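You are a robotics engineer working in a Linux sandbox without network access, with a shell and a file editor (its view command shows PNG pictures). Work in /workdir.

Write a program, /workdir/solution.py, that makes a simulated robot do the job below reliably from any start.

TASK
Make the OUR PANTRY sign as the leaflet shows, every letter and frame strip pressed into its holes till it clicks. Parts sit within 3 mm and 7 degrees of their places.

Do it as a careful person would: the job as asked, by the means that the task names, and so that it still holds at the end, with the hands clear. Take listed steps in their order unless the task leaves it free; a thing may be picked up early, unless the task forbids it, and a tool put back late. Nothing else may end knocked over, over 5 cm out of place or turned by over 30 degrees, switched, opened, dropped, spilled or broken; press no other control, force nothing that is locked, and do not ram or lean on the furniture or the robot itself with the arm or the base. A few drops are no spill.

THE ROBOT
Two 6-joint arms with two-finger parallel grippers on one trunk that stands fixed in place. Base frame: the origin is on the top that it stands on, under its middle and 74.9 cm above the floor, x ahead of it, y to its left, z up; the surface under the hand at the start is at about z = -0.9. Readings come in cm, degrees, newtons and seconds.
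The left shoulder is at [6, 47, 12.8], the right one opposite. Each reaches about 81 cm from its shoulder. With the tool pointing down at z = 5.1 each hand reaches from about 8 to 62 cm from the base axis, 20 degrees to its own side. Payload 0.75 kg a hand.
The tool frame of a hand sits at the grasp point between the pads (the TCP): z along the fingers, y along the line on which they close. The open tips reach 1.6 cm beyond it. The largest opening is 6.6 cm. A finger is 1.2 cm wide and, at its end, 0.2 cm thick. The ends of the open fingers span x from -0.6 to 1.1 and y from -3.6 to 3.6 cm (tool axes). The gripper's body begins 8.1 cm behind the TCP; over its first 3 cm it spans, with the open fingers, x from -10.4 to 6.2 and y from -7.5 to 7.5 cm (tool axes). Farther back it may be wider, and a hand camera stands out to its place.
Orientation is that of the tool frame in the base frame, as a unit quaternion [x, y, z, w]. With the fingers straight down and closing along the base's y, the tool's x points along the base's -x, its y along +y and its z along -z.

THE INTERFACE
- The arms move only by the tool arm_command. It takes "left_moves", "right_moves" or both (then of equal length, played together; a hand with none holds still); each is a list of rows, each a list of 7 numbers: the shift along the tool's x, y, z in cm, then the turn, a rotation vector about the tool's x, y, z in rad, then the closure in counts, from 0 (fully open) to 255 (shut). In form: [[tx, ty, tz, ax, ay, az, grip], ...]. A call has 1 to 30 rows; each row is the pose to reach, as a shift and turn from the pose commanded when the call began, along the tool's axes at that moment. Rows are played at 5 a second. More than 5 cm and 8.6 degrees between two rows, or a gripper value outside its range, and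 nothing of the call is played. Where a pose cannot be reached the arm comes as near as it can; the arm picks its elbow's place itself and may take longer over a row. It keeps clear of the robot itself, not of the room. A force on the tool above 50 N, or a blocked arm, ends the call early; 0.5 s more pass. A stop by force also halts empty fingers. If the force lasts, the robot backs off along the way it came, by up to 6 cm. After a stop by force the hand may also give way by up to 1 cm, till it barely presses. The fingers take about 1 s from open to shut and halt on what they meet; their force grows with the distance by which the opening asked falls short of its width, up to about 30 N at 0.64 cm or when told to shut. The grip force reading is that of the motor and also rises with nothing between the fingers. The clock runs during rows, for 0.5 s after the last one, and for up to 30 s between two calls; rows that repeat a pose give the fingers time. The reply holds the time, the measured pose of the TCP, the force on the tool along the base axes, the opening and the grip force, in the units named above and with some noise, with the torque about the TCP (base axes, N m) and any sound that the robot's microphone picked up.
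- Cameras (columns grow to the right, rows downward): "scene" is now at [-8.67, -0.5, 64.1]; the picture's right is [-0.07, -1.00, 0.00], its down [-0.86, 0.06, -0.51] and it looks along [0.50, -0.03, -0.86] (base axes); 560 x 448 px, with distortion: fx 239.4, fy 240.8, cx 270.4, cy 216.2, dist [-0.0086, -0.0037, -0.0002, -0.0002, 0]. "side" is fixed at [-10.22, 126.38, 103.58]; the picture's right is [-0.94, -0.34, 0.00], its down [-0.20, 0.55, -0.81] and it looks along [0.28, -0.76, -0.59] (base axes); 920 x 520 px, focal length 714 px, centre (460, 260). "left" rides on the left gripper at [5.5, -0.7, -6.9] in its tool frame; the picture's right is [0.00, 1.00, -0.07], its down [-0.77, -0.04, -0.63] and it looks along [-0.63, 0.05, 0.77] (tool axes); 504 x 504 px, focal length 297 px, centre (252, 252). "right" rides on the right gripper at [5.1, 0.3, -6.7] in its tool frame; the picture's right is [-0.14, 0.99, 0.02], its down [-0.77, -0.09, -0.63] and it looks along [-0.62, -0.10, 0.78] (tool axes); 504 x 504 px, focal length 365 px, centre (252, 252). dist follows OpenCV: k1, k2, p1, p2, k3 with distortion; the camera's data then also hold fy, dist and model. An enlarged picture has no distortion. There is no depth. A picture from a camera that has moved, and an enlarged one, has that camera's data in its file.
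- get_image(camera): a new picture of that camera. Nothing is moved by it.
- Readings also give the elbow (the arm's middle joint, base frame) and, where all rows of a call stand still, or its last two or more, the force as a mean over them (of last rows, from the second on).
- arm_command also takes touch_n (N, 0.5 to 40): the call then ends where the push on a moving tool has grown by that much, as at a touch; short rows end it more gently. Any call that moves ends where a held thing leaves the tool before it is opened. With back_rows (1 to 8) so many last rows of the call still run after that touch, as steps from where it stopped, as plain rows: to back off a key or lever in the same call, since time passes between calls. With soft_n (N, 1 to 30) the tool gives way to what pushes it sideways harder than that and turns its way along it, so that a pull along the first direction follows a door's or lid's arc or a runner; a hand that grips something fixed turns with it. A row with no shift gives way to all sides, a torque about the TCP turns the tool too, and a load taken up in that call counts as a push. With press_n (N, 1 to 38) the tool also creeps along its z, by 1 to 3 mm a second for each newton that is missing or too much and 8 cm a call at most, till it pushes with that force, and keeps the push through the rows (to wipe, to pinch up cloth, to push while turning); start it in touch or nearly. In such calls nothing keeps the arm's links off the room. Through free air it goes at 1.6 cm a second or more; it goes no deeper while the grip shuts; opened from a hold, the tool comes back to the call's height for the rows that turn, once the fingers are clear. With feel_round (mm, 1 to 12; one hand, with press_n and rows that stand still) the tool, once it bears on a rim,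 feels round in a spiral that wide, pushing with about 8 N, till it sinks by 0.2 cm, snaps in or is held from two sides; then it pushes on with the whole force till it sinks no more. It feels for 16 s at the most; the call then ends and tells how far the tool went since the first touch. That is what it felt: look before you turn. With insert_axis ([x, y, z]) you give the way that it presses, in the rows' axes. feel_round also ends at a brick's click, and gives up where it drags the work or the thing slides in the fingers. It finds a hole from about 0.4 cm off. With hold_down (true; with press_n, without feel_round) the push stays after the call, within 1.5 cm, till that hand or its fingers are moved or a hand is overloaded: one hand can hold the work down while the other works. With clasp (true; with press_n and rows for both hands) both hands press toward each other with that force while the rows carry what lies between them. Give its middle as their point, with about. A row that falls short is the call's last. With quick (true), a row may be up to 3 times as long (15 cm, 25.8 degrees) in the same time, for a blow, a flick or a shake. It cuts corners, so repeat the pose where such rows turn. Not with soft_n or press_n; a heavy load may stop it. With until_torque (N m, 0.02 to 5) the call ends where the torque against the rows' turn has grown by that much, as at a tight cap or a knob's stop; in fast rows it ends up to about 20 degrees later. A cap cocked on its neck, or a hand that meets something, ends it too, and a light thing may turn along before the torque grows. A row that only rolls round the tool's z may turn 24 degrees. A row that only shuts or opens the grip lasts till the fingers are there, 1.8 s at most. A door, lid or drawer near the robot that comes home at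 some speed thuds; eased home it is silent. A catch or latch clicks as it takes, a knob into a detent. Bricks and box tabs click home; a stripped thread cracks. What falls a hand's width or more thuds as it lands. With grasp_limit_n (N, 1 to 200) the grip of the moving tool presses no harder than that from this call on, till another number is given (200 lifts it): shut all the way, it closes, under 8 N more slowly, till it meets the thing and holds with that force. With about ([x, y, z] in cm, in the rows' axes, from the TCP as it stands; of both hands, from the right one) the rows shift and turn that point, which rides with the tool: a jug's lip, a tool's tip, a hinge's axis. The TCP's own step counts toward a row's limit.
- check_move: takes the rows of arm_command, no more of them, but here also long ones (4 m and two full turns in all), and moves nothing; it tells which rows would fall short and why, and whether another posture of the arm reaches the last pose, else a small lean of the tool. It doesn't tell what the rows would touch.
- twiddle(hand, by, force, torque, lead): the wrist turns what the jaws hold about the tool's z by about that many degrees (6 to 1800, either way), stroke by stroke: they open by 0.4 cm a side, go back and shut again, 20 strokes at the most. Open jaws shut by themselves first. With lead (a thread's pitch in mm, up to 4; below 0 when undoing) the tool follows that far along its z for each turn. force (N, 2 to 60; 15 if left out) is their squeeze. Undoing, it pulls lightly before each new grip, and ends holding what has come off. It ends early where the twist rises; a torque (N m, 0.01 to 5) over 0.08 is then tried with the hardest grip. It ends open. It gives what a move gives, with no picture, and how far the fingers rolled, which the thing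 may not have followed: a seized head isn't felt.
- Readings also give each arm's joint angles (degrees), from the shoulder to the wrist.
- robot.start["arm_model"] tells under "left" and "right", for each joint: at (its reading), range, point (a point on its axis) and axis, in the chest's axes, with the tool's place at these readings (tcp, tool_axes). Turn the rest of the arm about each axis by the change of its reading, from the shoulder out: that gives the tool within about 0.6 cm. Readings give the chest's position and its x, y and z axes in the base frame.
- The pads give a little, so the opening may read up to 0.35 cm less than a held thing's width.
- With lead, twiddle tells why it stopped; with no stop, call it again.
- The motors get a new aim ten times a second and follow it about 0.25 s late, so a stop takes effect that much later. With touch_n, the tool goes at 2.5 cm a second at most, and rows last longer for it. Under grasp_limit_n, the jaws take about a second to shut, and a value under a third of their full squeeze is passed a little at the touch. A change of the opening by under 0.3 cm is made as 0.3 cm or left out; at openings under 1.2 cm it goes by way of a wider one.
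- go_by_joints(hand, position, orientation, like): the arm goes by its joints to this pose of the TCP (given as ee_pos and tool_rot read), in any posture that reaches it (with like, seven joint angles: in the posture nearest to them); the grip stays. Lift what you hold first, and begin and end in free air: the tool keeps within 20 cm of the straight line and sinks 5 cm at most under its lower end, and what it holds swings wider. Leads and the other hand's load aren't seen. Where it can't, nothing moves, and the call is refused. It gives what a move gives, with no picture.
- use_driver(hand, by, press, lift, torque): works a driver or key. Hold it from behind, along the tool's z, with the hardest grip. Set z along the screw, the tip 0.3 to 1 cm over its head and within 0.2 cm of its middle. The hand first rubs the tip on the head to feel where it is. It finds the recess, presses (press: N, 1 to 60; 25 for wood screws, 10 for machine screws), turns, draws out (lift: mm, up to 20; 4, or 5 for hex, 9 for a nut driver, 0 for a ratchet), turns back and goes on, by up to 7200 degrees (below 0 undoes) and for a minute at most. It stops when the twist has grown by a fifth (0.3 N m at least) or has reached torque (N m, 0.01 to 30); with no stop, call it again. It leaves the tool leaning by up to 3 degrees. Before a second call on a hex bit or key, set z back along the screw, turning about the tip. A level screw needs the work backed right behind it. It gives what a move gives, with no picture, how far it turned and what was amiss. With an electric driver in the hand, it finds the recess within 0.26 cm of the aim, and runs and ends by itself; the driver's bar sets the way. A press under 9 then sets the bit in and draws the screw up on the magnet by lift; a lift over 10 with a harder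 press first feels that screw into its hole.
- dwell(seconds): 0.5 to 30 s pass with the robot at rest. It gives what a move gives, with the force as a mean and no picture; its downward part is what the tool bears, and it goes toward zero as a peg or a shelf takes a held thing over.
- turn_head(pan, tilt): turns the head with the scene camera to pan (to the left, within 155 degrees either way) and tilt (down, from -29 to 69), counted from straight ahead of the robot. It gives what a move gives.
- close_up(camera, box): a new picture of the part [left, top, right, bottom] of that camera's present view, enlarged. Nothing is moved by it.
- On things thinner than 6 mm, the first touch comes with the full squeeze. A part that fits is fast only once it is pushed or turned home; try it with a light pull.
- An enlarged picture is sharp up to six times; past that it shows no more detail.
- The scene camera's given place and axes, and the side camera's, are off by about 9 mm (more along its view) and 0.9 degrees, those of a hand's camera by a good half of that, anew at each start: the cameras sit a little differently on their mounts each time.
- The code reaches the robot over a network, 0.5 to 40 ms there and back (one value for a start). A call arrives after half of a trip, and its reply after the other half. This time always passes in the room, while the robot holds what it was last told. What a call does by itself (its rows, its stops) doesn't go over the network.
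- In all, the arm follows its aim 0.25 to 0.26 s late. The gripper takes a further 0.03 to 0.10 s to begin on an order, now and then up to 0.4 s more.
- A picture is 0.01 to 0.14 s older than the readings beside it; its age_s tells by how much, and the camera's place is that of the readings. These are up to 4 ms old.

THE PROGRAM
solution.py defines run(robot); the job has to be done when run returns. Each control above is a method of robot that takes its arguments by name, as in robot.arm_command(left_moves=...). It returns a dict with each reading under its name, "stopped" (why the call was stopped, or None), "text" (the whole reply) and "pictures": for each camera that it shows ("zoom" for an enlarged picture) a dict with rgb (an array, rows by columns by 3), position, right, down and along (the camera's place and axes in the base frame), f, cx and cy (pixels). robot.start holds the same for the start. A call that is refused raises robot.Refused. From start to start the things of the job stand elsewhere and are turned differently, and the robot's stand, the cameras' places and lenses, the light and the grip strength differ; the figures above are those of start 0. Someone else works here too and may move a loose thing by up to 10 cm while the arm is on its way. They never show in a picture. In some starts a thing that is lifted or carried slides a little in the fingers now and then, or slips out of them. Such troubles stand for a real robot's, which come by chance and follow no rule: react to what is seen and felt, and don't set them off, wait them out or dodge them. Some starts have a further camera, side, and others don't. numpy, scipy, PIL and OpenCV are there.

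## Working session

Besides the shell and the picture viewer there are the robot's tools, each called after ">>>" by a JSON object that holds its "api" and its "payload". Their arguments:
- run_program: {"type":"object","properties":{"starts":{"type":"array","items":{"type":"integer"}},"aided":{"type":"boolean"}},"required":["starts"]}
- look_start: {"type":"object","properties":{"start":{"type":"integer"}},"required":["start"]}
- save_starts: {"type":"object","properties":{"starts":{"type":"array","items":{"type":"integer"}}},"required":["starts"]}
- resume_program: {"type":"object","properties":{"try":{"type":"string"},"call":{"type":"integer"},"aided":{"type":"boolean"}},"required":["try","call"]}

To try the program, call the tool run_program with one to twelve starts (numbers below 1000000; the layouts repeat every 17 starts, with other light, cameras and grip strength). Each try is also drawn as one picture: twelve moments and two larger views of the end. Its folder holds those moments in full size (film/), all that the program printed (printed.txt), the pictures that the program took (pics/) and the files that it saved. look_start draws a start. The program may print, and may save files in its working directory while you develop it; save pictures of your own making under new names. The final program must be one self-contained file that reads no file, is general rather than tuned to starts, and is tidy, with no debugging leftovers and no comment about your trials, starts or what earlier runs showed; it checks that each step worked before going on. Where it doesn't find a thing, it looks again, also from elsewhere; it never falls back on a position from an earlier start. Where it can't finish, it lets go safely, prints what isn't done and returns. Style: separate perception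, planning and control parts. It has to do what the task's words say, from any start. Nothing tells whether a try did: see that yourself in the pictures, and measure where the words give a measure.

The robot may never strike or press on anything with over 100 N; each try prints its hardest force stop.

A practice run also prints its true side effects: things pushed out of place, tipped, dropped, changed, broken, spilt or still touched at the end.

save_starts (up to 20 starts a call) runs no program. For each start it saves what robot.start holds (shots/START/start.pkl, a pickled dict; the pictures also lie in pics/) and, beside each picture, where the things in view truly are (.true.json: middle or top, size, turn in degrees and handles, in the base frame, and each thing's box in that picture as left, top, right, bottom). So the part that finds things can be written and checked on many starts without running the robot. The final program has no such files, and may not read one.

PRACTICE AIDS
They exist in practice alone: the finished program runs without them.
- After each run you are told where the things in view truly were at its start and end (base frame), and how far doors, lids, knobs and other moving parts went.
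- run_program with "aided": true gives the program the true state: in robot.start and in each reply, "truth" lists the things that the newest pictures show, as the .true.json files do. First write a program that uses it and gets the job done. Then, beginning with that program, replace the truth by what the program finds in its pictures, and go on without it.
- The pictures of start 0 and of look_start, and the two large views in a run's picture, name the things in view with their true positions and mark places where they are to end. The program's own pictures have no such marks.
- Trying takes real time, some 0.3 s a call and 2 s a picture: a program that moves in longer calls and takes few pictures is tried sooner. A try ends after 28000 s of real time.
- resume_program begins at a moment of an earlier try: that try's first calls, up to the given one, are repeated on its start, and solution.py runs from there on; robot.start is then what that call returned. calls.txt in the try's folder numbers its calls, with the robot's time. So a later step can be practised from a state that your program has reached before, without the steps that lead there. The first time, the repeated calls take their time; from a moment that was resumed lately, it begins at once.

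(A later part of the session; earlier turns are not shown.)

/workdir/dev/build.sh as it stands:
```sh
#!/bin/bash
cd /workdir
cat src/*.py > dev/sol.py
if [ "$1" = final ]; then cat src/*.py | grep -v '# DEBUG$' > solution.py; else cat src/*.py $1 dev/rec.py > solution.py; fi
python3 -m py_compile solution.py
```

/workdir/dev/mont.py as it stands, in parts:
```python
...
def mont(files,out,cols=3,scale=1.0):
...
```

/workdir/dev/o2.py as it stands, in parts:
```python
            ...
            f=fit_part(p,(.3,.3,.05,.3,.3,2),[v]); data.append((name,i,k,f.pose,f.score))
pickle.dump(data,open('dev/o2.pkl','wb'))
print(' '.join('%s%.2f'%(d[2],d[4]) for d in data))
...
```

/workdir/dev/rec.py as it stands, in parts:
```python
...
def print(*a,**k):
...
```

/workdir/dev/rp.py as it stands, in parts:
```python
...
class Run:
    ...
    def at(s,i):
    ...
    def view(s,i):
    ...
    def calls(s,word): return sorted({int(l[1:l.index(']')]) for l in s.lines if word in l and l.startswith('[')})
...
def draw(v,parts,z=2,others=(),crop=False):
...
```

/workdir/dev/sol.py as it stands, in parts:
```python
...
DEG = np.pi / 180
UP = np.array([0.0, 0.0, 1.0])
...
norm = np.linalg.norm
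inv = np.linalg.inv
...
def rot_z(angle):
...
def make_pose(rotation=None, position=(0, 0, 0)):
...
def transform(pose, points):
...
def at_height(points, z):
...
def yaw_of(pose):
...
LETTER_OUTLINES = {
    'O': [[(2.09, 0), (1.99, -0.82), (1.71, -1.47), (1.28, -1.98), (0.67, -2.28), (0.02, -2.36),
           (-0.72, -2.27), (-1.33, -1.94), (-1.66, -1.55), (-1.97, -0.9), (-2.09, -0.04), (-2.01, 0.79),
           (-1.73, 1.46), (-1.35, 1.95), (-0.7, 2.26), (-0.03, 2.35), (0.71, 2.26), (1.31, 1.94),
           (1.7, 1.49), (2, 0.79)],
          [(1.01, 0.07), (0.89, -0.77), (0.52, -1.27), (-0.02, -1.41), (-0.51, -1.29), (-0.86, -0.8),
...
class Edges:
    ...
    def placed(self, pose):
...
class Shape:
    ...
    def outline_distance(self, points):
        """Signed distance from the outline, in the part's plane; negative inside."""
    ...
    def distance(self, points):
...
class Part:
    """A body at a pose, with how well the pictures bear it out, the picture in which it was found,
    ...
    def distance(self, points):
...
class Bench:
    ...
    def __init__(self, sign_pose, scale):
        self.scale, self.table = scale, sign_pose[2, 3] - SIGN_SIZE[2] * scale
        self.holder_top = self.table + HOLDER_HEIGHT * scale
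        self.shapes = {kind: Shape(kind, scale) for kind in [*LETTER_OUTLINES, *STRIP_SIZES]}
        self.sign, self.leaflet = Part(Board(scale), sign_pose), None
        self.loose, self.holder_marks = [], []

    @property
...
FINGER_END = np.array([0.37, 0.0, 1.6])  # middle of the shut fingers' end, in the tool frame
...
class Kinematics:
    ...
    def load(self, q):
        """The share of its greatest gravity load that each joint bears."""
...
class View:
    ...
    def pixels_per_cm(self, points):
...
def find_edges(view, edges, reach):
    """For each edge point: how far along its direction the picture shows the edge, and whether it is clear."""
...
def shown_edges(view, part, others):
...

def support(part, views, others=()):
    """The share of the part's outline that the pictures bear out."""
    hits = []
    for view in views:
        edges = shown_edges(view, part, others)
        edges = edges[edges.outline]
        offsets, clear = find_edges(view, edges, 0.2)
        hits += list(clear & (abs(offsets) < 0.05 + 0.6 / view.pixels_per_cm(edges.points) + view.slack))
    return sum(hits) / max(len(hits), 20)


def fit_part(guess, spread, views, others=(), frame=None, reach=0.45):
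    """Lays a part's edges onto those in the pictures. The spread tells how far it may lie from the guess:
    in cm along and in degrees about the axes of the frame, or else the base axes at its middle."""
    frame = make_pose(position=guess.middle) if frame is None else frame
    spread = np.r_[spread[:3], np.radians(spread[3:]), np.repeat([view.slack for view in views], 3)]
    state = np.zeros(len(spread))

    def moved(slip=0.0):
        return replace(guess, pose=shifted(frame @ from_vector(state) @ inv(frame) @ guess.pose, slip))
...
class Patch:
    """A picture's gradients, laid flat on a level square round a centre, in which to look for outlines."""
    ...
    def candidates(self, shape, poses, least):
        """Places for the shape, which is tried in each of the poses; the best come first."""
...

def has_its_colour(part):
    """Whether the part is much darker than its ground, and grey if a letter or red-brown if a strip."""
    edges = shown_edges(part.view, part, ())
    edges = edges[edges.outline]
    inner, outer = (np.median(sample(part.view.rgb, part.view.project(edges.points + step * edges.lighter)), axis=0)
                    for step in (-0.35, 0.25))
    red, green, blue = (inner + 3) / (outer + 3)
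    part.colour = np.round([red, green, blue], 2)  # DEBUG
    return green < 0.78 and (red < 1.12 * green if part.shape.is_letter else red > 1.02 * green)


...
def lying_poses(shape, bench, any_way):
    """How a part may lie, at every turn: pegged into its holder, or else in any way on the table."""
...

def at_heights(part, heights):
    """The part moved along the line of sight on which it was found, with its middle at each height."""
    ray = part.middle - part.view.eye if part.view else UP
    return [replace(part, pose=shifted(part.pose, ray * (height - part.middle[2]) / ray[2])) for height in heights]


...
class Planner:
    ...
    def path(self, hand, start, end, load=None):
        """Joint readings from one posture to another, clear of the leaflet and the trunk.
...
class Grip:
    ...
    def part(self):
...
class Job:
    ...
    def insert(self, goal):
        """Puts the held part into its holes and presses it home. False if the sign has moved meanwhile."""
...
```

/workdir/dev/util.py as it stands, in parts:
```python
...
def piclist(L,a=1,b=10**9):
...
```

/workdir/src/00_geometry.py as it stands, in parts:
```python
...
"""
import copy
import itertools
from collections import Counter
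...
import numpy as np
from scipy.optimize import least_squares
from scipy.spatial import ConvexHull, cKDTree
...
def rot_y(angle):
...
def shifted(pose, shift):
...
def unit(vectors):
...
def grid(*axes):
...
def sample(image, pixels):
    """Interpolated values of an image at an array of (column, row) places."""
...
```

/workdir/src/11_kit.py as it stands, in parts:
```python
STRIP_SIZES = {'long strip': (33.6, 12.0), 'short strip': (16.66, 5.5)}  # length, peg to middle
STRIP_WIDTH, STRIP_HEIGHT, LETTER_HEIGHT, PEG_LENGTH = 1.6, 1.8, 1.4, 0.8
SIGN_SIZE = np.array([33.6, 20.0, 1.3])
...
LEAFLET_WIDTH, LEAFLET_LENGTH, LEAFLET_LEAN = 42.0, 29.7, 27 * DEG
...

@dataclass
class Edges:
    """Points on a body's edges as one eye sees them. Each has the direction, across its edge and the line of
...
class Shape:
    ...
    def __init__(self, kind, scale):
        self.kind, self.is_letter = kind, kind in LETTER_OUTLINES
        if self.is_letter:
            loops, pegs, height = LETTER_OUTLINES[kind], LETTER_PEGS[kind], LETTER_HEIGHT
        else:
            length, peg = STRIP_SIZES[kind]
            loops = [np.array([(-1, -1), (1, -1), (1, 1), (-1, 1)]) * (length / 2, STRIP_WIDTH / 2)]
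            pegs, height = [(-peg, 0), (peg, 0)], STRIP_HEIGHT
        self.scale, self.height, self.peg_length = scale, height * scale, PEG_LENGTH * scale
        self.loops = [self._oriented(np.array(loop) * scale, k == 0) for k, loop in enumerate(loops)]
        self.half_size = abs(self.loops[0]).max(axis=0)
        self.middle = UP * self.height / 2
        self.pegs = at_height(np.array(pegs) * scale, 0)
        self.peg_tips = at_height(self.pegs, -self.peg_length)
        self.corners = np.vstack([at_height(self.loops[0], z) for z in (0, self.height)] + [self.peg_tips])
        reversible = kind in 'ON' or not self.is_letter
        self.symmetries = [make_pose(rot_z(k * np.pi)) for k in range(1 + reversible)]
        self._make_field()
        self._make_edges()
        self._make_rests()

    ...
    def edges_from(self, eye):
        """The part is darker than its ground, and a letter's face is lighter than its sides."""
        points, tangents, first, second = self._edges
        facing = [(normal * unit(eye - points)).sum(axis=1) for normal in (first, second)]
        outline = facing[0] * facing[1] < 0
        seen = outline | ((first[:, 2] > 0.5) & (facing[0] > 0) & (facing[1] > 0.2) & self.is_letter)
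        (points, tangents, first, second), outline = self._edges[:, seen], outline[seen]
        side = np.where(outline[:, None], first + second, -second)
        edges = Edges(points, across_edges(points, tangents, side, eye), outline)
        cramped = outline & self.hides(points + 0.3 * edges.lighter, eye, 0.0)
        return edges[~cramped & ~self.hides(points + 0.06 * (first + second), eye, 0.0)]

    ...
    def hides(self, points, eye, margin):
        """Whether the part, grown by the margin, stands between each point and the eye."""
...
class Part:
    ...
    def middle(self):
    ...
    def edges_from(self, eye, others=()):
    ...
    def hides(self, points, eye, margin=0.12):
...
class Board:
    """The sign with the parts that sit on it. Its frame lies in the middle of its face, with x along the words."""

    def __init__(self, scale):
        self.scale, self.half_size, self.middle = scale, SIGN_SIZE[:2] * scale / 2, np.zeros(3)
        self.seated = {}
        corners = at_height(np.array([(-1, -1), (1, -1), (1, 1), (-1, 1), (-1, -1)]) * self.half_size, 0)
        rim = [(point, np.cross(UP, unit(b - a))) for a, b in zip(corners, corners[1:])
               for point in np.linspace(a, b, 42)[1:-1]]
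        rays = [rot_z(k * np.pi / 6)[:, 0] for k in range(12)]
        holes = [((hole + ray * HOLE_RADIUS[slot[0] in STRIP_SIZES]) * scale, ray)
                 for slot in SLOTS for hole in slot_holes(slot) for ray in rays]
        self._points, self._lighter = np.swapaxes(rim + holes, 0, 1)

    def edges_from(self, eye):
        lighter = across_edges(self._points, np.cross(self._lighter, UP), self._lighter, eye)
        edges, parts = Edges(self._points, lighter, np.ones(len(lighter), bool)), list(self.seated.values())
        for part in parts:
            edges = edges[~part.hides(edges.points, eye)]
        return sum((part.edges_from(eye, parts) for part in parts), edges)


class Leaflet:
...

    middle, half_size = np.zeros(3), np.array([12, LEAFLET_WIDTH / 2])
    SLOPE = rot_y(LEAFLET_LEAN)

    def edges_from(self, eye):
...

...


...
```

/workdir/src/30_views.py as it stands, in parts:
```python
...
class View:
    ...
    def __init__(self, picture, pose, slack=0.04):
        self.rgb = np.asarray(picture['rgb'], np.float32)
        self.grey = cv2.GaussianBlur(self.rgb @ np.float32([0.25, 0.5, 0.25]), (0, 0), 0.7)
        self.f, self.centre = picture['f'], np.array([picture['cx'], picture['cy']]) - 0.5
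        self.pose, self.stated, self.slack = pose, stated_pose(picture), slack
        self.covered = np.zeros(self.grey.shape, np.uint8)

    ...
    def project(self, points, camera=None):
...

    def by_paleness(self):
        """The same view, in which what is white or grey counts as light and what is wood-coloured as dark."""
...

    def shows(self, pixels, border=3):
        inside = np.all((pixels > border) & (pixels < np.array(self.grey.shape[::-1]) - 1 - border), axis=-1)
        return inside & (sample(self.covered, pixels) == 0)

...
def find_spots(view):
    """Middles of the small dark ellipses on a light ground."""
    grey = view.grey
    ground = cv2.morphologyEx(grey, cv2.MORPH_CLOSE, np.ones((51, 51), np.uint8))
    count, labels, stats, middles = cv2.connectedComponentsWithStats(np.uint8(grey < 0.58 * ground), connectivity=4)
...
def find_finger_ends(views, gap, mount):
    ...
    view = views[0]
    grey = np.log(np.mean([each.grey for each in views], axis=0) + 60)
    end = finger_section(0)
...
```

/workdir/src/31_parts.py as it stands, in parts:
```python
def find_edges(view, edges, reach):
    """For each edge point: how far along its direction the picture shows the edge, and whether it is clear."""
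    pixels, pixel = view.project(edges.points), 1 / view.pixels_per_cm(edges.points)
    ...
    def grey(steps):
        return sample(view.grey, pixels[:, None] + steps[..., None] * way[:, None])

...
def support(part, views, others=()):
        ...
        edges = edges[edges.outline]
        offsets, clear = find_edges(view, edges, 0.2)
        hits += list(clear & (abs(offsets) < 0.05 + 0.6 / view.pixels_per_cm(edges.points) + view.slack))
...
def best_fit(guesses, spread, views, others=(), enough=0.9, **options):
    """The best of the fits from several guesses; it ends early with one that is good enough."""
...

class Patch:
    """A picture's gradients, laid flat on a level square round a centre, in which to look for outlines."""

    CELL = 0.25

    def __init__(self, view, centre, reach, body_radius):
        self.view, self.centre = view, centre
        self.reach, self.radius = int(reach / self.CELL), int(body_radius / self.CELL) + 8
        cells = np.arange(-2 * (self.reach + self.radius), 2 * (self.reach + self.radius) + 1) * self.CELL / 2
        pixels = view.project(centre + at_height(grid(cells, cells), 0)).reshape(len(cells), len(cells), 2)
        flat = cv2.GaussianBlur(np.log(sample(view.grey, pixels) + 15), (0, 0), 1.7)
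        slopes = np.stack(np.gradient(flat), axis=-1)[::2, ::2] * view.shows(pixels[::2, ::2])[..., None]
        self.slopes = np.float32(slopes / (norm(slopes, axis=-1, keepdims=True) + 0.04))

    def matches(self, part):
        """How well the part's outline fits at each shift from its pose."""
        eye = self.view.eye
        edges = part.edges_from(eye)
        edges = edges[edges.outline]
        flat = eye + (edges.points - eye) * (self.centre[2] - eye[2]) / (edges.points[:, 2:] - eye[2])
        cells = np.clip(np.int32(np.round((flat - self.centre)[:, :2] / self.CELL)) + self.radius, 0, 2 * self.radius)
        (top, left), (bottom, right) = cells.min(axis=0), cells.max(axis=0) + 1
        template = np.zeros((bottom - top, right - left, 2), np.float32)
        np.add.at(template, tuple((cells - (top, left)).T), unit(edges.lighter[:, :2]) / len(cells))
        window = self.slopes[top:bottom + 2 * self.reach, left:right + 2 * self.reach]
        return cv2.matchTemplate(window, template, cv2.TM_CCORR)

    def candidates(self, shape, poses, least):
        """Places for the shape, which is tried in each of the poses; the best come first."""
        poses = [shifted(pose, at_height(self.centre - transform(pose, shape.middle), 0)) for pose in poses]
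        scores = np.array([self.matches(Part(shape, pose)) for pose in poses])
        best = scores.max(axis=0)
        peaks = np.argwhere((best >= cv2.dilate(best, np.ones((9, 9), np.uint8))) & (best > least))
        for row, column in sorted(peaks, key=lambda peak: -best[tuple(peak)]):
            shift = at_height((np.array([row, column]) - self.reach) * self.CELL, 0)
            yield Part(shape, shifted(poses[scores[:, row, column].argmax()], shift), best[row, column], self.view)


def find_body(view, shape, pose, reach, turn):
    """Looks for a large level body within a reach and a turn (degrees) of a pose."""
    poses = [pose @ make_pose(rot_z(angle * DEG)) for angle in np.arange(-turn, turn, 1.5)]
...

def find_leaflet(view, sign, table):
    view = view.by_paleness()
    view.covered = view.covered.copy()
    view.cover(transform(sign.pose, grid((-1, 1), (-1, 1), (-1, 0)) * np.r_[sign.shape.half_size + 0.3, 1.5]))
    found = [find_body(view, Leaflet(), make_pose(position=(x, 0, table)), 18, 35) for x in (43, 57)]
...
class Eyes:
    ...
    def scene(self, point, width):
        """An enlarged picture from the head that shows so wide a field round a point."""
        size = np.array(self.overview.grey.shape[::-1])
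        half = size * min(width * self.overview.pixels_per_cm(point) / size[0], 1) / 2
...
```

View /workdir/dev/a.jpg

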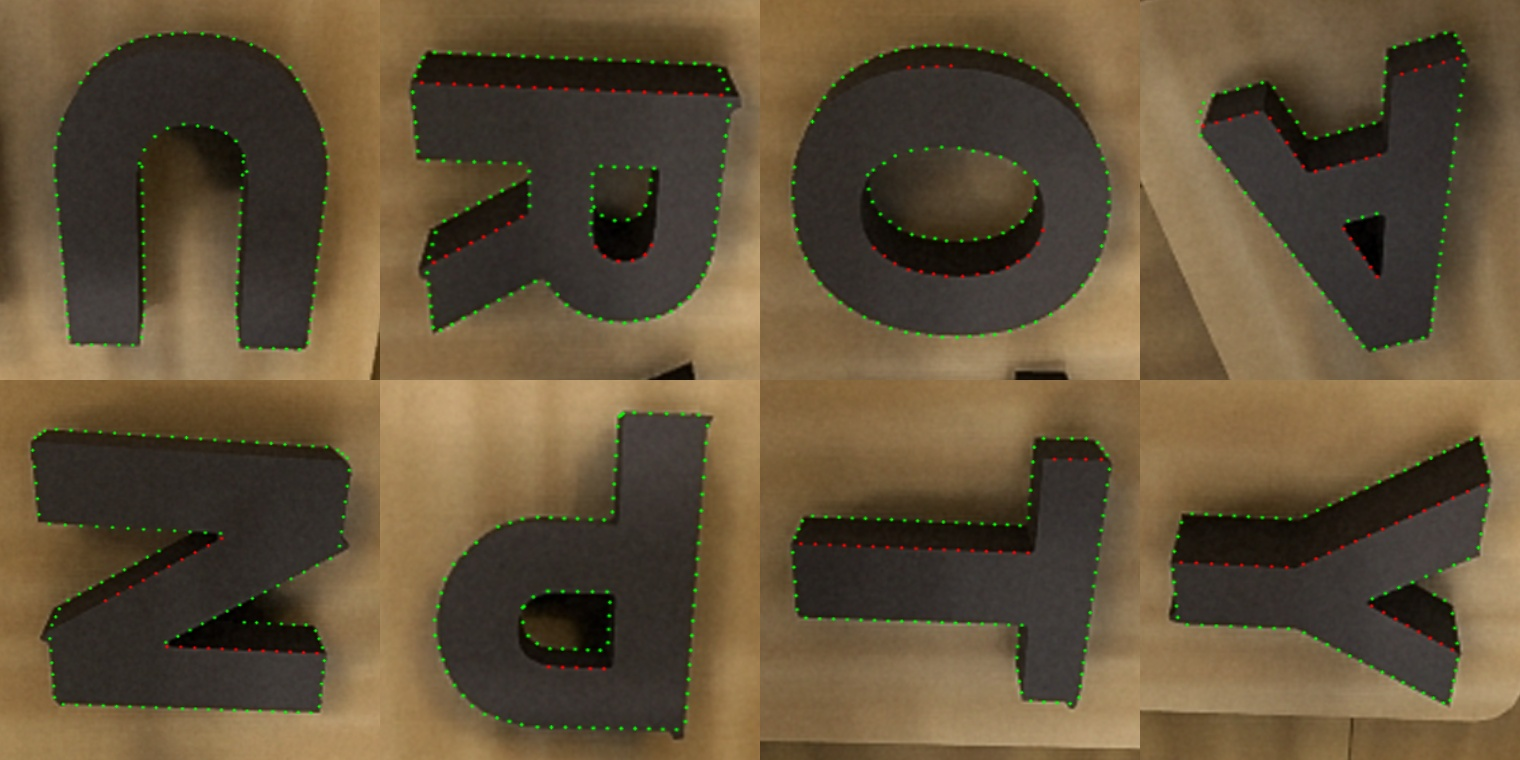

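```bash
cd /workdir; cat > dev/o3.py <<'E'
from rp import *
ims=[]
for name,i,c in (('10_0',77,(43,19)),('10_16',49,(43,19))):
    R=Run(name); b=R.bench; v=R.view(i); sh=b.shapes['R']
    patch=Patch(v,at_height(c,b.holder_top),12,norm(sh.half_size))
    P=[]
    for p in itertools.islice(patch.candidates(sh,lying_poses(sh,b,False),.25),7):
        f=fit_part(p,(1,1,.1,3,3,8),[v]); P.append(f); print(name,p.middle,round(yaw_of(p.pose)/DEG),round(float(p.score),2),'->',round(f.score,2),has_its_colour(f),f.colour)
    im=draw(v,P[:3],2); ims.append(im[100:750,300:1000])
R=Run('10_6'); ims.append(draw(R.view(51),[],2)[150:800,100:800])
mont(ims,'dev/a.jpg',3,.8)
E
python3 dev/o3.py
```

```text
10_0 [44.75  28.5    1.118] -171 0.51 -> 0.51 True [0.59 0.63 0.7 ]
10_0 [46.    23.5    1.118] 90 0.43 -> 0.46 True [0.55 0.61 0.74]
10_0 [37.25  28.     1.118] 179 0.4 -> 0.44 True [0.59 0.64 0.77]
10_0 [38.25  20.25   1.118] 0 0.4 -> 0.4 True [0.6  0.63 0.77]
10_0 [31.    21.75   1.118] -71 0.39 -> 0.36 True [0.63 0.67 0.8 ]
10_0 [46.    22.25   1.118] -71 0.39 -> 0.39 True [0.58 0.62 0.78]
10_0 [31.    27.25   1.118] 10 0.38 -> 0.31 True [0.68 0.72 0.87]
10_16 [44.75  28.     1.429] -165 0.5 -> 0.42 True [0.52 0.6  0.66]
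10_16 [37.25  27.     1.429] 115 0.41 -> 0.42 True [0.62 0.69 0.85]
10_16 [43.5   15.25   1.429] 89 0.38 -> 0.47 False [0.7  0.9  0.87]
10_16 [45.75  15.5    1.429] -68 0.35 -> 0.39 False [0.7  0.8  0.85]
10_16 [38.5   20.     1.429] -59 0.34 -> 0.36 True [0.57 0.63 0.78]
10_16 [37.75  21.75   1.429] 80 0.33 -> 0.36 True [0.57 0.62 0.78]
10_16 [47.75  28.5    1.429] -76 0.32 -> 0.3 True [0.56 0.72 0.95]
```

View /workdir/dev/a.jpg

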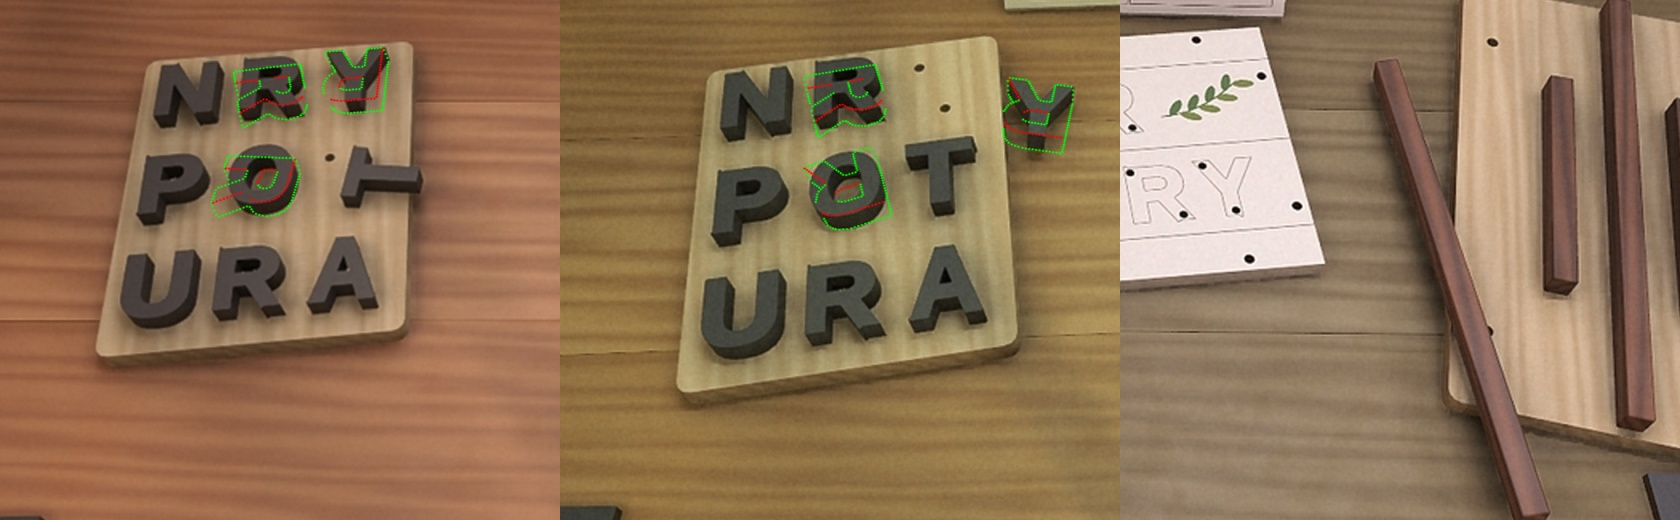

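```bash
cd /workdir; cat > dev/o4.py <<'E'
from rp import *
rows=[]
for name in ('9_3','10_0','10_2','10_8'):
    R=Run(name); b=R.bench; done=[]; rr=[]
    for l in R.lines:
        if '   sides ' in l and 'strip' in l:
            i=int(l[1:l.index(']')]); k=' '.join(l.split()[2:4]); m=np.array([float(x) for x in l.split('[')[2].strip('] ').split()])
            t=min([t for t in R.L[0][2]['truth'] if 'strip' in t['name']],key=lambda t:norm(np.array(t['centre'][:2])-m[:2]))
            if t['tilt']>0 or norm(np.array(t['centre'][:2])-m[:2])>1.5 or t in done: continue
            done.append(t)
            p=Part(b.shapes[k],make_pose(rot_z((t['yaw']+90*('short' in k))*DEG),at_height(m,b.holder_top)))
            for j,c in piclist(R.L,1,i+1)[-2:]:
                v=R.view(j); f=fit_part(p,(.5,.5,.01,.01,.01,2),[v],reach=.7)
                e=shown_edges(v,f,()); off,ok=find_edges(v,e,.2); loc=e.placed(inv(f.pose))
                long=(abs(loc.points[:,0])<f.shape.half_size[0]-.3)&ok
                if long.sum()<20: continue
                a=np.degrees(np.arcsin(abs(loc.lighter[long,2]))); sd=loc.lighter[long,1]>0
                rr.append((np.median(a),(np.median(off[long][sd])+np.median(off[long][~sd]))/2))
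    for i in R.calls('   hover'):
        l=[l for l in R.lines if '=====' in l and int(l[1:l.index(']')])<i][-1]
        if 'strip' not in l: continue
        v=R.view(i); k=l.split("'")[1]; m=transform(v.tool,FINGER_END)
        p=Part(b.shapes[k],make_pose(rot_z(yaw_of(v.tool)),at_height(m,b.holder_top))); f=fit_part(p,(.5,.5,.01,.01,.01,2),[v],reach=.7)
        e=shown_edges(v,f,()); off,ok=find_edges(v,e,.2); loc=e.placed(inv(f.pose)); long=(abs(loc.points[:,0])<4)&ok
        a=np.degrees(np.arcsin(abs(loc.lighter[long,2]))); sd=loc.lighter[long,1]>0
        rr.append((np.median(a),(np.median(off[long][sd])+np.median(off[long][~sd]))/2))
    print(name,' '.join('%d:%.3f'%x for x in sorted(rr)))
for name,i,k,pose,s in pickle.load(open('dev/o2.pkl','rb')):
    if k in 'TO':
        R=Run(name); v=R.view(i); f=Part(R.bench.shapes[k],pose); e=shown_edges(v,f,()); off,ok=find_edges(v,e,.15); print(name,k,round(float(np.median(off[ok&e.outline])),3),end='; ')
R=Run('10_6'); print([t for t in R.L[0][2]['truth'] if 'long' in t['name']]); R=Run('10_0'); print([t for t in R.L[0][2]['truth'] if 't-sh' in t['name']])
E
python3 dev/o4.py 2>&1 | grep -v Warn
```

```text
  return _methods._mean(a, axis=axis, dtype=dtype,
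  ret = ret.dtype.type(ret / rcount)
9_3 3:-0.006 4:-0.006 5:-0.010 10:-0.010 13:-0.015 23:-0.042 23:-0.044 24:-0.043 26:-0.040 26:-0.040 26:-0.045 27:-0.046 29:-0.047
10_0 0:-0.023 0:-0.022 4:-0.016 11:-0.030 25:-0.063 25:-0.059 28:-0.063 28:-0.065 29:-0.057 29:-0.061 29:-0.061 29:-0.058
10_2 4:-0.002 4:-0.002 4:-0.003 6:-0.002 23:nan 24:-0.052 24:-0.051 26:-0.049 26:-0.051 26:-0.049 27:-0.053 29:-0.047 29:-0.056
10_8 1:-0.014 3:0.076 5:-0.003 5:-0.022 6:-0.017 6:-0.019 23:-0.048 23:-0.047 23:-0.047 26:-0.056 27:-0.049 29:-0.053
9_3 O -0.0; 9_3 T -0.001; 10_0 O -0.007; 10_0 T -0.004; 10_2 O -0.003; 10_2 T 0.005; 10_6 O -0.003; 10_8 O -0.003; 10_8 T 0.001; 10_16 O -0.007; [{'name': 'long frame strip', 'centre': [29.1, -27.1, 1.1], 'size': [31.8, 1.5, 2.5], 'yaw': -176.0, 'tilt': 9, 'foot_top_z': [-0.9, 3.2]}, {'name': 'long frame strip', 'centre': [34.5, -39.0, 1.2], 'size': [31.8, 1.5, 2.5], 'yaw': 168.0, 'tilt': 0, 'foot_top_z': [-0.1, 2.4]}]
[{'name': 't-shaped letter', 'centre': [38.0, 20.2, 0.7], 'size': [3.9, 4.5, 2.1], 'yaw': -4.0, 'tilt': 0, 'foot_top_z': [-0.3, 1.8]}]
```

```bash
cd /workdir; cp -r src dev/src_v1; python3 - <<'E'
import re
def sub(f,a,b,n=1):
    s=open(f).read(); assert a in s,(f,a); open(f,'w').write(s.replace(a,b) if n==0 else s.replace(a,b,n))
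f='src/11_kit.py'
sub(f,"STRIP_WIDTH, STRIP_HEIGHT, LETTER_HEIGHT, PEG_LENGTH = 1.6, 1.8, 1.4, 0.8","STRIP_WIDTH, STRIP_HEIGHT, STRIP_ROUNDING, LETTER_HEIGHT, PEG_LENGTH = 1.6, 1.8, 0.15, 1.4, 0.8")
sub(f,'''@dataclass
class Edges:''','''def lightness(rgb):
    return rgb @ np.float32([0.25, 0.5, 0.25])


def warmth(rgb):
    """A shade in which the grey letters are darker than wood, even than wood in their shadow."""
    return np.maximum(rgb @ np.float32([1.1, 0.2, -0.45]), 0)


def greenness(rgb):
    """A shade in which the red-brown strips are darker than other wood."""
    return np.maximum(rgb @ np.float32([-0.2, 1.1, 0.1]), 0)


def paleness(rgb):
    """A shade in which paper is lighter than wood, however they are lit."""
    return 200 * (rgb[..., 2] + 5) / (rgb[..., 0] + 10)


@dataclass
class Edges:''')
sub(f,"        self.kind, self.is_letter = kind, kind in LETTER_OUTLINES\n","        self.kind, self.is_letter = kind, kind in LETTER_OUTLINES\n        self.shade, self.rounding = (warmth, 0.0) if self.is_letter else (greenness, STRIP_ROUNDING * scale)\n")
sub(f,"""        return edges[~cramped & ~self.hides(points + 0.06 * (first + second), eye, 0.0)]""",
"""        edges.points = points + self.rounding * (edges.lighter - side)
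        return edges[~cramped & ~self.hides(points + 0.06 * (first + second), eye, 0.0)]""")
sub(f,'''with x along the words."""

''','''with x along the words."""

    shade = staticmethod(lightness)

''')
sub(f,"    SLOPE = rot_y(LEAFLET_LEAN)\n","    shade = staticmethod(paleness)\n    SLOPE = rot_y(LEAFLET_LEAN)\n")
f='src/30_views.py'
sub(f,"        self.grey = cv2.GaussianBlur(self.rgb @ np.float32([0.25, 0.5, 0.25]), (0, 0), 0.7)\n","        self.size, self._shades = np.array(self.rgb.shape[1::-1]), {}\n")
sub(f,"np.zeros(self.grey.shape, np.uint8)","np.zeros(self.rgb.shape[:2], np.uint8)")
s=open(f).read(); a=s.index("    def by_paleness"); b=s.index("    def shows")
open(f,'w').write(s[:a]+'''    def grey(self, shade=lightness):
        if shade not in self._shades:
            self._shades[shade] = shade(cv2.GaussianBlur(self.rgb, (0, 0), 0.7))
        return self._shades[shade]

'''+s[b:])
sub(f,"np.array(self.grey.shape[::-1])","self.size")
sub(f,"grey = view.grey\n","grey = view.grey()\n")
sub(f,"each.grey for","each.grey() for")
f='src/31_parts.py'
sub(f,"def find_edges(view, edges, reach):","def find_edges(view, shade, edges, reach):")
sub(f,"sample(view.grey, pixels[:, None]","sample(view.grey(shade), pixels[:, None]")
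sub(f,"find_edges(view, edges, 0.2)","find_edges(view, part.shape.shade, edges, 0.2)")
sub(f,"find_edges(view, edges, reach)\n","find_edges(view, guess.shape.shade, edges, reach)\n")
sub(f,"np.array(self.overview.grey.shape[::-1])","self.overview.size")
s=open(f).read(); a=s.index("class Patch:"); b=s.index("def find_leaflet")
open(f,'w').write(s[:a]+'''class Patch:
    """A picture's gradients, laid flat on a level square round a centre, in which to look for a shape."""

    CELL = 0.2

    def __init__(self, view, shape, centre, reach):
        self.view, self.shape, self.centre = view, shape, centre
        self.reach, self.radius = int(reach / self.CELL), int((norm(shape.half_size) + 2) / self.CELL)
        cells = np.arange(-2 * (self.reach + self.radius), 2 * (self.reach + self.radius) + 1) * self.CELL / 2
        pixels = view.project(centre + at_height(grid(cells, cells), 0)).reshape(len(cells), len(cells), 2)
        flat = cv2.GaussianBlur(np.log(sample(view.grey(shape.shade), pixels) + 15), (0, 0), BLUR)
        slopes = np.stack(np.gradient(flat), axis=-1)[::2, ::2] * view.shows(pixels[::2, ::2])[..., None]
        self.slopes = np.float32(slopes / (norm(slopes, axis=-1, keepdims=True) + SOFT))

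    def matches(self, pose):
        """How well the shape's edges fit at each shift from the pose."""
        eye = self.view.eye
        edges = Part(self.shape, pose).edges_from(eye)
        flat = eye + (edges.points - eye) * (self.centre[2] - eye[2]) / (edges.points[:, 2:] - eye[2])
        cells = np.clip(np.int32(np.round((flat - self.centre)[:, :2] / self.CELL)) + self.radius, 0, 2 * self.radius)
        (top, left), (bottom, right) = cells.min(axis=0), cells.max(axis=0) + 1
        template = np.zeros((bottom - top, right - left, 2), np.float32)
        np.add.at(template, tuple((cells - (top, left)).T), unit(edges.lighter[:, :2]) / len(cells))
        window = self.slopes[top:bottom + 2 * self.reach, left:right + 2 * self.reach]
        return cv2.matchTemplate(window, template, cv2.TM_CCORR)

    def candidates(self, poses, least):
        """Places for the shape, which is tried in each of a series of poses; the best come first."""
        poses = [shifted(pose, at_height(self.centre - transform(pose, self.shape.middle), 0)) for pose in poses]
        scores = np.array([self.matches(pose) for pose in poses])
        peaks = np.argwhere((scores >= maximum_filter(scores, (5, 9, 9))) & (scores > least))
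        for peak in peaks[np.argsort(-scores[tuple(peaks.T)])]:
            shift = at_height((peak[1:] - self.reach) * self.CELL, 0)
            yield Part(self.shape, shifted(poses[peak[0]], shift), scores[tuple(peak)], self.view)


BLUR, SOFT = 1.4, 0.05


def find_body(view, shape, pose, reach, turn):
    """Looks for a large level body within a reach and a turn (degrees) of a pose."""
    poses = [pose @ make_pose(rot_z(angle * DEG)) for angle in np.arange(-turn, turn, 1.25)]
    candidates = Patch(view, shape, pose[:3, 3], reach).candidates(poses, 0.1)
    return best_fit([*itertools.islice(candidates, 6), Part(shape, pose)], (1, 1, 0.01, 0.01, 0.01, 3), [view])


'''+s[b:])
sub(f,"    view = view.by_paleness()\n    view.covered = view.covered.copy()\n","")
sub('src/00_geometry.py',"from scipy.optimize","from scipy.ndimage import maximum_filter\nfrom scipy.optimize")
sub('src/00_geometry.py',"import copy\n","")
E
cat > dev/ed.py <<'E'
def sub(f,a,b,n=1):
    f='/workdir/src/'+f+'.py'; s=open(f).read(); assert a in s,(f,a); open(f,'w').write(s.replace(a,b) if n==0 else s.replace(a,b,n))
def cut(f,a,b,new):
    f='/workdir/src/'+f+'.py'; s=open(f).read(); i=s.index(a); j=s.index(b,i) if b else len(s); open(f,'w').write(s[:i]+new+s[j:])
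E
dev/build.sh; cat > dev/o5.py <<'E'
from rp import *
import time
names=('9_3','10_0','10_2','10_6','10_7','10_8','10_16')
RR=[Run(n) for n in names]
def bench(label):
    mg=[];tr=[]
    for R in RR:
        b=R.bench; i=R.calls('stock')[0]; v=R.view(i-1)
        T=[t for t in R.L[0][2]['truth'] if '-shaped' in t['name'] and t['tilt']==0]; c=np.mean([t['centre'] for t in T],0)
        for k in LETTER_OUTLINES:
            sh=b.shapes[k]; sh.shade=SH
            P=list(itertools.islice(Patch(v,sh,at_height(c,b.holder_top),12).candidates(lying_poses(sh,b,False),.1),25))
            ok=lambda p:[j for j,t in enumerate(T) if t['name'][0]==k.lower() and norm(p.middle[:2]-t['centre'][:2])<1.3 and abs((yaw_of(p.pose)/DEG-t['yaw']+90)%(180 if k in 'ON' else 360)-90)<16]
            good=[max([p.score for p in P if j in ok(p)]+[0]) for j,t in enumerate(T) if t['name'][0]==k.lower()]
            if good: mg.append((min(good)/max(p.score for p in P if not ok(p)),k)); tr.append(min(good))
    print(label,' '.join('%s%.2f'%(k,m) for m,k in sorted(mg)[:7]),'median %.2f'%np.median([m for m,k in mg]),'min true %.2f'%min(tr))
for SH,bl,so in ((lightness,1.4,.05),(warmth,1.4,.05),(warmth,1.0,.05),(warmth,1.4,.12),(warmth,1.0,.15),(warmth,1.4,.02)):
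    sol.BLUR,sol.SOFT=bl,so; bench((SH.__name__,bl,so))
E
time python3 dev/o5.py
```

```text
('lightness', 1.4, 0.05) O0.00 R1.00 R1.00 R1.01 R1.03 R1.07 A1.07 median 1.25 min true 0.00
('warmth', 1.4, 0.05) O0.00 R1.00 R1.02 R1.04 R1.04 R1.06 A1.07 median 1.26 min true 0.00
('warmth', 1.0, 0.05) O0.00 R1.03 R1.05 R1.06 R1.06 A1.09 P1.09 median 1.28 min true 0.00
('warmth', 1.4, 0.12) O0.00 R1.02 R1.04 R1.06 R1.06 R1.07 P1.10 median 1.29 min true 0.00
('warmth', 1.0, 0.15) O0.00 R1.02 R1.05 R1.07 R1.09 R1.09 P1.10 median 1.31 min true 0.00
('warmth', 1.4, 0.02) O0.00 R0.97 R0.99 O1.01 R1.01 R1.01 A1.02 median 1.23 min true 0.00
real	0m31.692s
user	1m0.865s
sys	0m0.528s
```

```bash
cd /workdir; python3 - <<'E'
import sys; sys.path.insert(0,'dev')
from ed import *
f='31_parts'
sub(f,"BLUR, SOFT = 1.4, 0.05\n\n\n",""); sub(f,"BLUR","1.1"); sub(f,"SOFT","0.1")
cut(f,"def support(","def fit_part",'''def support(part, views, others=()):
    """The share of the part's edges that the pictures bear out; a short side counts as much as a long one."""
    hits, sides = [], []
    for view in views:
        edges = shown_edges(view, part, others)
        offsets, clear = find_edges(view, part.shape.shade, edges, 0.2)
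        hits += list(clear & (abs(offsets) < 0.04 + 0.5 / view.pixels_per_cm(edges.points) + view.slack / 2))
        x, y, _ = (edges.lighter @ part.pose[:3, :3]).T
        sides += list(np.where(abs(x) > 0.6, x > 0, 2 + (y > 0)))
    counts = np.bincount(np.int32(sides), minlength=4)
    weights = np.minimum(counts, 12 if isinstance(part.shape, Shape) and not part.shape.is_letter else 1000)
    return (weights / np.maximum(counts, 1))[np.int32(sides)] @ hits / max(weights.sum(), 20)


''')
cut(f,"def has_its_colour","def at_heights",'''def has_its_colour(part, bench):
    """Whether the part is darker than its ground, and greyer than wood if a letter, or redder if a strip."""
    edges = shown_edges(part.view, part, ())
    edges = edges[edges.outline]
    inner, outer = (np.median(sample(part.view.rgb, part.view.project(edges.points + step * edges.lighter)), axis=0)
                    for step in (-0.4, 0.4))
    red, green, blue = (inner + 3) / (outer + 3)
    part.colour = np.round([green, red / green, blue / red], 2)  # DEBUG
    on_sign = np.all(abs(transform(inv(bench.sign.pose), part.middle)[:2]) < bench.sign.shape.half_size + 1)
    return green < 0.8 and (blue > (0.8 if on_sign else 1.1) * red if part.shape.is_letter else red > 1.02 * green)


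def overlap(part, other):
    """Whether the two parts claim the same piece of the picture."""
    reach = np.linspace(-0.9, 0.9, 9)
    inner = at_height(grid(reach, reach) * part.shape.half_size, part.shape.height / 2)
    inner = transform(part.pose, inner[part.shape.outline_distance(inner) < -0.1])
    return np.mean(other.hides(inner + 5 * unit(inner - part.view.eye), part.view.eye, 0.1)) > 0.5


def lying_poses(shape, bench, any_way):
    """How a part may lie, at every turn: pegged into its holder, or else in any way on the table."""
    if not any_way:
        lies = [make_pose(position=UP * bench.holder_top)]
    elif shape.is_letter:
        lies = [shifted(rest, UP * bench.table) for rest, margin in shape.rests if margin > 6.5 * DEG]
    else:
        lies = [make_pose(rot_y(pitch * DEG), UP * bench.holder_top) for pitch in (-4, 0, 4)]
    turns = np.arange(0, 2 * np.pi if shape.is_letter else np.pi, min(0.45 / norm(shape.half_size), 9 * DEG))
    return [make_pose(rot_z(turn)) @ lie for lie in lies for turn in turns]


def likely_parts(bench, shape, tiles, known, any_way):
    """Fits of a shape at the likeliest places that no known part takes up."""
    poses, rough = lying_poses(shape, bench, any_way), []
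    for view, centre, reach in tiles:
        candidates = Patch(view, shape, at_height(centre, bench.holder_top), reach).candidates(poses, 0.18)
        free = (part for part in itertools.islice(candidates, 400)
                if bench.leaflet.distance(part.middle) > 0 and not any(overlap(part, other) for other in known))
        rough += itertools.islice(free, 12)
    rough = sorted(rough, key=lambda part: -part.score)[:24]
    spread = (1, 1, 0.3, 5, 5, 8) if any_way else (1, 1, 0.1, 1, 1, 8)
    return [fit_part(part, spread, [part.view], known) for part in rough]


def take_stock(bench, tiles, found=(), any_way=False):
    """Adds to the parts found those that the sign still lacks. A tile is a view, a centre and a reach."""
    def merit(part):
        return part.score - 0.15 * sum(part.shape is mirage.shape and norm(part.middle - mirage.middle) < 1.5
                                       for mirage in bench.mirages)

    found, seated = list(found), bench.seated
    for kinds in (['long strip'], ['short strip'], LETTER_OUTLINES):
        lacking = Counter(slot[0] for slot in bench.open_slots) - Counter(part.shape.kind for part in found)
        candidates = [part for kind in kinds if lacking[kind]
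                      for part in likely_parts(bench, bench.shapes[kind], tiles, found + seated, any_way)]
        for part in sorted(candidates, key=merit, reverse=True):
            if part.score > .5 and not any(overlap(part, other) for other in found + seated) and (not has_its_colour(part, bench) or not lacking[part.shape.kind]): print('   spare', part.shape.kind, part.middle, round(part.score, 2), part.colour, has_its_colour(part, bench))  # DEBUG
            if (lacking[part.shape.kind] and merit(part) > (0.55 if any_way else 0.72) and has_its_colour(part, bench)
                    and not any(overlap(part, other) for other in found + seated)):
                lacking[part.shape.kind] -= 1
                found.append(part)
    return found


''')
sub('11_kit',"self.loose, self.holder_marks = [], []","self.loose, self.holder_marks = [], []\n        self.mirages = []  # what looked like a part from afar, but not from near by")
E
dev/build.sh; cat > dev/o6.py <<'E'
from rp import *
import time
np.set_printoptions(precision=2)
for n in sys.argv[1:]:
    R=Run(n); b=R.bench; i=R.calls('stock')[0]; i=[j for j,c in piclist(R.L,1,i+1) if c=='scene'][-1]; middle,left,right=[R.view(j) for j in (i-2,i-1,i)]; t0=time.time()
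    tiles = [(view, (x, y), 12) for x in (20, 43) for view, y in ((left, 41), (left, 19), (middle, 0), (right, -19), (right, -41))]
    F=take_stock(b,tiles); k=len(F); F=take_stock(b,tiles,F,True); out=[]
    for j,p in enumerate(F):
        kk=p.shape.kind.lower(); T=[t for t in R.L[0][2]['truth'] if t['name'].startswith(kk[:5] if len(kk)>1 else kk+'-')]
        t=min(T,key=lambda t:norm(p.middle[:2]-t['centre'][:2])); d=norm(p.middle[:2]-t['centre'][:2]); dy=abs((yaw_of(p.pose)/DEG-t['yaw']+90*('short' in kk)+90)%(360//len(p.shape.symmetries))-90)
        out.append('%s%s%.2f%s'%('*'*(j>=k),p.shape.kind[0],p.score,'' if d<1 and dy<6 else '(!%.1f %d)'%(d,dy)))
    print(n,len(F),' '.join(out),'%.0fs'%(time.time()-t0),'L',np.min([p.colour[2] for p in F if p.shape.is_letter]),'S',np.min([p.colour[1] for p in F if not p.shape.is_letter]),'g',np.max([p.colour[0] for p in F]))
E
python3 dev/o6.py 9_3 10_0 10_2 10_6 10_7 10_8 10_16
```

```text
   spare long strip [ 13.81 -32.78   1.72] 0.88 [0.62 1.09 1.01] True
   spare U [43.92 31.96  1.51] 0.7 [0.59 0.91 1.37] True
   spare U [29.04 32.41  1.47] 0.66 [0.59 0.93 1.27] True
   spare N [43.75 31.91  1.53] 0.62 [0.59 0.92 1.31] True
   spare N [28.88 32.44  1.5 ] 0.6 [0.58 0.93 1.28] True
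   spare N [28.88 32.44  1.5 ] 0.6 [0.59 0.93 1.27] True
   spare N [43.76 31.9   1.53] 0.6 [0.59 0.91 1.32] True
   spare U [28.76 32.4   1.48] 0.59 [0.59 0.94 1.26] True
   spare U [43.62 31.92  1.53] 0.55 [0.61 0.92 1.31] True
9_3 13 l1.00 l1.00 s1.00 s1.00 Y0.97 O0.95 U0.94 T0.93 P0.90 N0.89 A0.88 R0.87 R0.86 14s L 1.21 S 1.09 g 0.65
   spare U [45.41 31.26  1.11] 0.65 [0.69 0.89 1.36] True
   spare N [45.24 31.18  1.13] 0.64 [0.68 0.85 1.43] True
   spare U [30.64 29.72  1.04] 0.62 [0.66 0.94 1.27] True
   spare U [30.65 29.72  1.05] 0.62 [0.66 0.94 1.28] True
   spare U [30.64 29.72  1.04] 0.61 [0.66 0.94 1.28] True
   spare N [45.24 31.18  1.13] 0.61 [0.68 0.86 1.45] True
   spare U [30.64 29.72  1.04] 0.6 [0.66 0.94 1.27] True
   spare N [30.5  29.74  1.07] 0.57 [0.63 0.94 1.27] True
   spare U [30.38 29.68  1.05] 0.57 [0.66 0.94 1.28] True
   spare N [30.49 29.74  1.07] 0.56 [0.63 0.94 1.26] True
   spare U [30.38 29.68  1.05] 0.56 [0.66 0.94 1.28] True
   spare N [30.49 29.74  1.07] 0.55 [0.64 0.93 1.27] True
   spare N [30.5  29.74  1.07] 0.55 [0.64 0.93 1.28] True
   spare U [45.13 31.19  1.11] 0.53 [0.69 0.89 1.39] True
10_0 13 l1.00 l0.95 s1.00 s1.00 Y0.97 U0.96 O0.94 T0.94 N0.94 P0.92 R0.89 A0.88 R0.87 14s L 1.26 S 1.26 g 0.69
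   spare short strip [52.04 27.34  2.08] 0.66 [0.77 1.06 0.92] True
   spare U [39.73 30.59  1.9 ] 0.65 [0.54 0.91 1.42] True
   spare U [39.72 30.59  1.9 ] 0.64 [0.54 0.92 1.41] True
   spare N [39.57 30.49  1.94] 0.63 [0.55 0.89 1.46] True
   spare N [39.57 30.49  1.94] 0.63 [0.55 0.89 1.46] True
   spare U [25.07 27.71  1.84] 0.62 [0.52 0.94 1.33] True
   spare N [39.56 30.49  1.94] 0.62 [0.55 0.9  1.45] True
   spare N [39.56 30.5   1.94] 0.62 [0.55 0.91 1.44] True
   spare U [39.47 30.49  1.91] 0.57 [0.55 0.89 1.43] True
   spare U [39.48 30.5   1.9 ] 0.57 [0.55 0.88 1.43] True
   spare U [24.82 27.65  1.85] 0.54 [0.52 0.93 1.33] True
   spare N [24.91 27.71  1.89] 0.53 [0.53 0.94 1.32] True
   spare N [24.91 27.72  1.89] 0.52 [0.53 0.93 1.33] True
10_2 13 l1.00 l1.00 s1.00 s1.00 N0.99 U0.97 Y0.97 O0.96 T0.95 P0.93 R0.90 R0.89 A0.87 14s L 1.34 S 1.37 g 0.55
   spare U [40.86 28.88  1.36] 0.62 [0.57 0.9  1.4 ] True
   spare N [40.71 28.8   1.38] 0.61 [0.58 0.91 1.39] True
   spare N [40.71 28.81  1.38] 0.6 [0.59 0.9  1.38] True
   spare U [26.45 26.    1.29] 0.6 [0.53 0.94 1.31] True
   spare U [40.64 28.8   1.33] 0.57 [0.57 0.93 1.36] True
   spare N [26.26 25.99  1.35] 0.56 [0.52 0.93 1.33] True
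   spare U [26.19 25.94  1.29] 0.55 [0.53 0.94 1.31] True
   spare N [26.27 26.    1.35] 0.53 [0.52 0.93 1.32] True
10_6 13 l1.00 s1.00 s1.00 N0.97 A0.97 U0.97 O0.96 Y0.96 T0.95 P0.92 R0.90 R0.88 *l0.57(!9.8 0) 24s L 1.33 S 1.05 g 0.72
   spare long strip [ 30.72 -49.48   1.97] 0.72 [0.64 1.28 1.2 ] True
   spare long strip [ 47.68 -46.21   1.97] 0.7 [0.7  1.29 0.9 ] True
   spare long strip [ 46.04 -37.77   1.97] 0.68 [0.73 1.27 0.68] True
   spare long strip [ 29.09 -41.08   1.97] 0.51 [0.66 1.24 0.89] True
   spare N [42.2  24.09  1.72] 0.61 [0.64 0.94 1.61] True
   spare N [42.19 24.09  1.72] 0.61 [0.65 0.95 1.59] True
   spare N [26.37 21.94  1.77] 0.52 [0.62 0.93 1.58] True
   spare N [26.37 21.94  1.77] 0.51 [0.63 0.92 1.57] True
10_7 13 l1.00 l1.00 s1.00 s1.00 A0.97 N0.97 U0.96 T0.94 O0.94 Y0.93 P0.92 R0.88 R0.87 15s L 1.4 S 1.33 g 0.66
   spare long strip [ 45.14 -34.89   1.64] 0.69 [0.63 1.16 0.93] True
   spare U [23.87 32.93  1.38] 0.64 [0.55 0.92 1.35] True
   spare U [39.24 33.57  1.45] 0.64 [0.55 0.91 1.44] True
   spare N [39.07 33.5   1.48] 0.62 [0.53 0.9  1.43] True
   spare N [39.08 33.5   1.47] 0.62 [0.53 0.9  1.44] True
   spare U [23.61 32.89  1.4 ] 0.6 [0.55 0.93 1.34] True
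   spare N [23.71 32.93  1.43] 0.57 [0.54 0.92 1.35] True
   spare U [38.96 33.51  1.46] 0.56 [0.54 0.91 1.44] True
   spare N [23.72 32.93  1.43] 0.55 [0.53 0.93 1.37] True
10_8 13 l1.00 l1.00 s1.00 s0.79(!1.5 0) Y0.98 O0.96 T0.96 U0.94 N0.92 P0.90 A0.89 R0.89 R0.87 15s L 1.35 S 1.2 g 0.54
   spare long strip [ 50.99 -41.17   1.61] 0.75 [0.64 1.11 0.88] True
   spare long strip [ 50.62 -32.12   1.65] 0.75 [0.54 1.23 0.77] True
   spare Y [43.24 15.04  1.39] 0.87 [0.83 0.82 1.61] False
   spare U [45.18 31.15  1.41] 0.64 [0.66 0.8  1.6 ] True
   spare U [45.18 31.15  1.41] 0.64 [0.66 0.8  1.6 ] True
   spare N [44.97 31.03  1.46] 0.62 [0.66 0.84 1.53] True
   spare N [44.97 31.03  1.46] 0.62 [0.67 0.83 1.54] True
   spare N [44.97 31.03  1.46] 0.62 [0.66 0.84 1.53] True
   spare N [44.96 31.03  1.46] 0.62 [0.67 0.83 1.54] True
   spare U [28.69 28.33  1.35] 0.6 [0.64 0.89 1.4 ] True
   spare U [28.41 28.27  1.36] 0.54 [0.63 0.89 1.38] True
   spare N [28.5  28.33  1.41] 0.54 [0.62 0.89 1.37] True
   spare N [28.5  28.33  1.41] 0.53 [0.61 0.89 1.38] True
   spare U [44.86 31.03  1.43] 0.52 [0.66 0.83 1.54] True
   spare U [44.86 31.03  1.43] 0.52 [0.66 0.83 1.54] True
   spare Y [44.08 15.28  0.34] 0.9 [0.81 0.84 1.55] False
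   spare Y [43.72 15.17  0.78] 0.86 [0.99 0.79 1.77] False
   spare Y [15.1  48.83  1.68] 0.65 [0.61 0.75 1.88] True
   spare Y [ 14.9  -48.23   1.68] 0.64 [0.58 0.79 1.81] True
   spare Y [ 14.91 -44.66   1.67] 0.64 [0.59 0.77 1.7 ] True
   spare Y [15.11 39.28  1.67] 0.64 [0.62 0.74 1.99] True
   spare Y [ 17.   -17.3    1.68] 0.64 [0.7  1.   1.05] False
   spare Y [ 14.91 -41.49   1.69] 0.64 [0.65 0.78 1.72] True
   spare Y [15.1  44.78  1.68] 0.64 [0.62 0.75 1.83] True
   spare Y [15.1  42.45  1.69] 0.64 [0.65 0.76 1.8 ] True
   spare Y [ 21.84 -40.39   1.68] 0.63 [0.63 1.07 0.89] False
   spare Y [40.83 15.96  1.62] 0.62 [0.7  0.99 0.9 ] False
   spare Y [ 16.89 -14.2    1.68] 0.61 [0.78 0.99 1.07] False
   spare Y [24.51 16.81  1.67] 0.57 [0.71 1.03 0.96] False
   spare Y [46.31  3.89  1.58] 0.56 [0.84 1.04 0.97] False
   spare Y [46.82 17.02  1.44] 0.52 [0.78 0.87 1.18] True
   spare Y [45.16 16.38  1.65] 0.51 [0.8  0.76 1.51] False
10_16 13 l1.00 l1.00 s1.00 s1.00 N0.97 A0.96 O0.96 U0.95 T0.94 P0.92 R0.90 R0.88 *Y0.71(!61.0 1) 26s L 1.34 S 1.17 g 0.76
```

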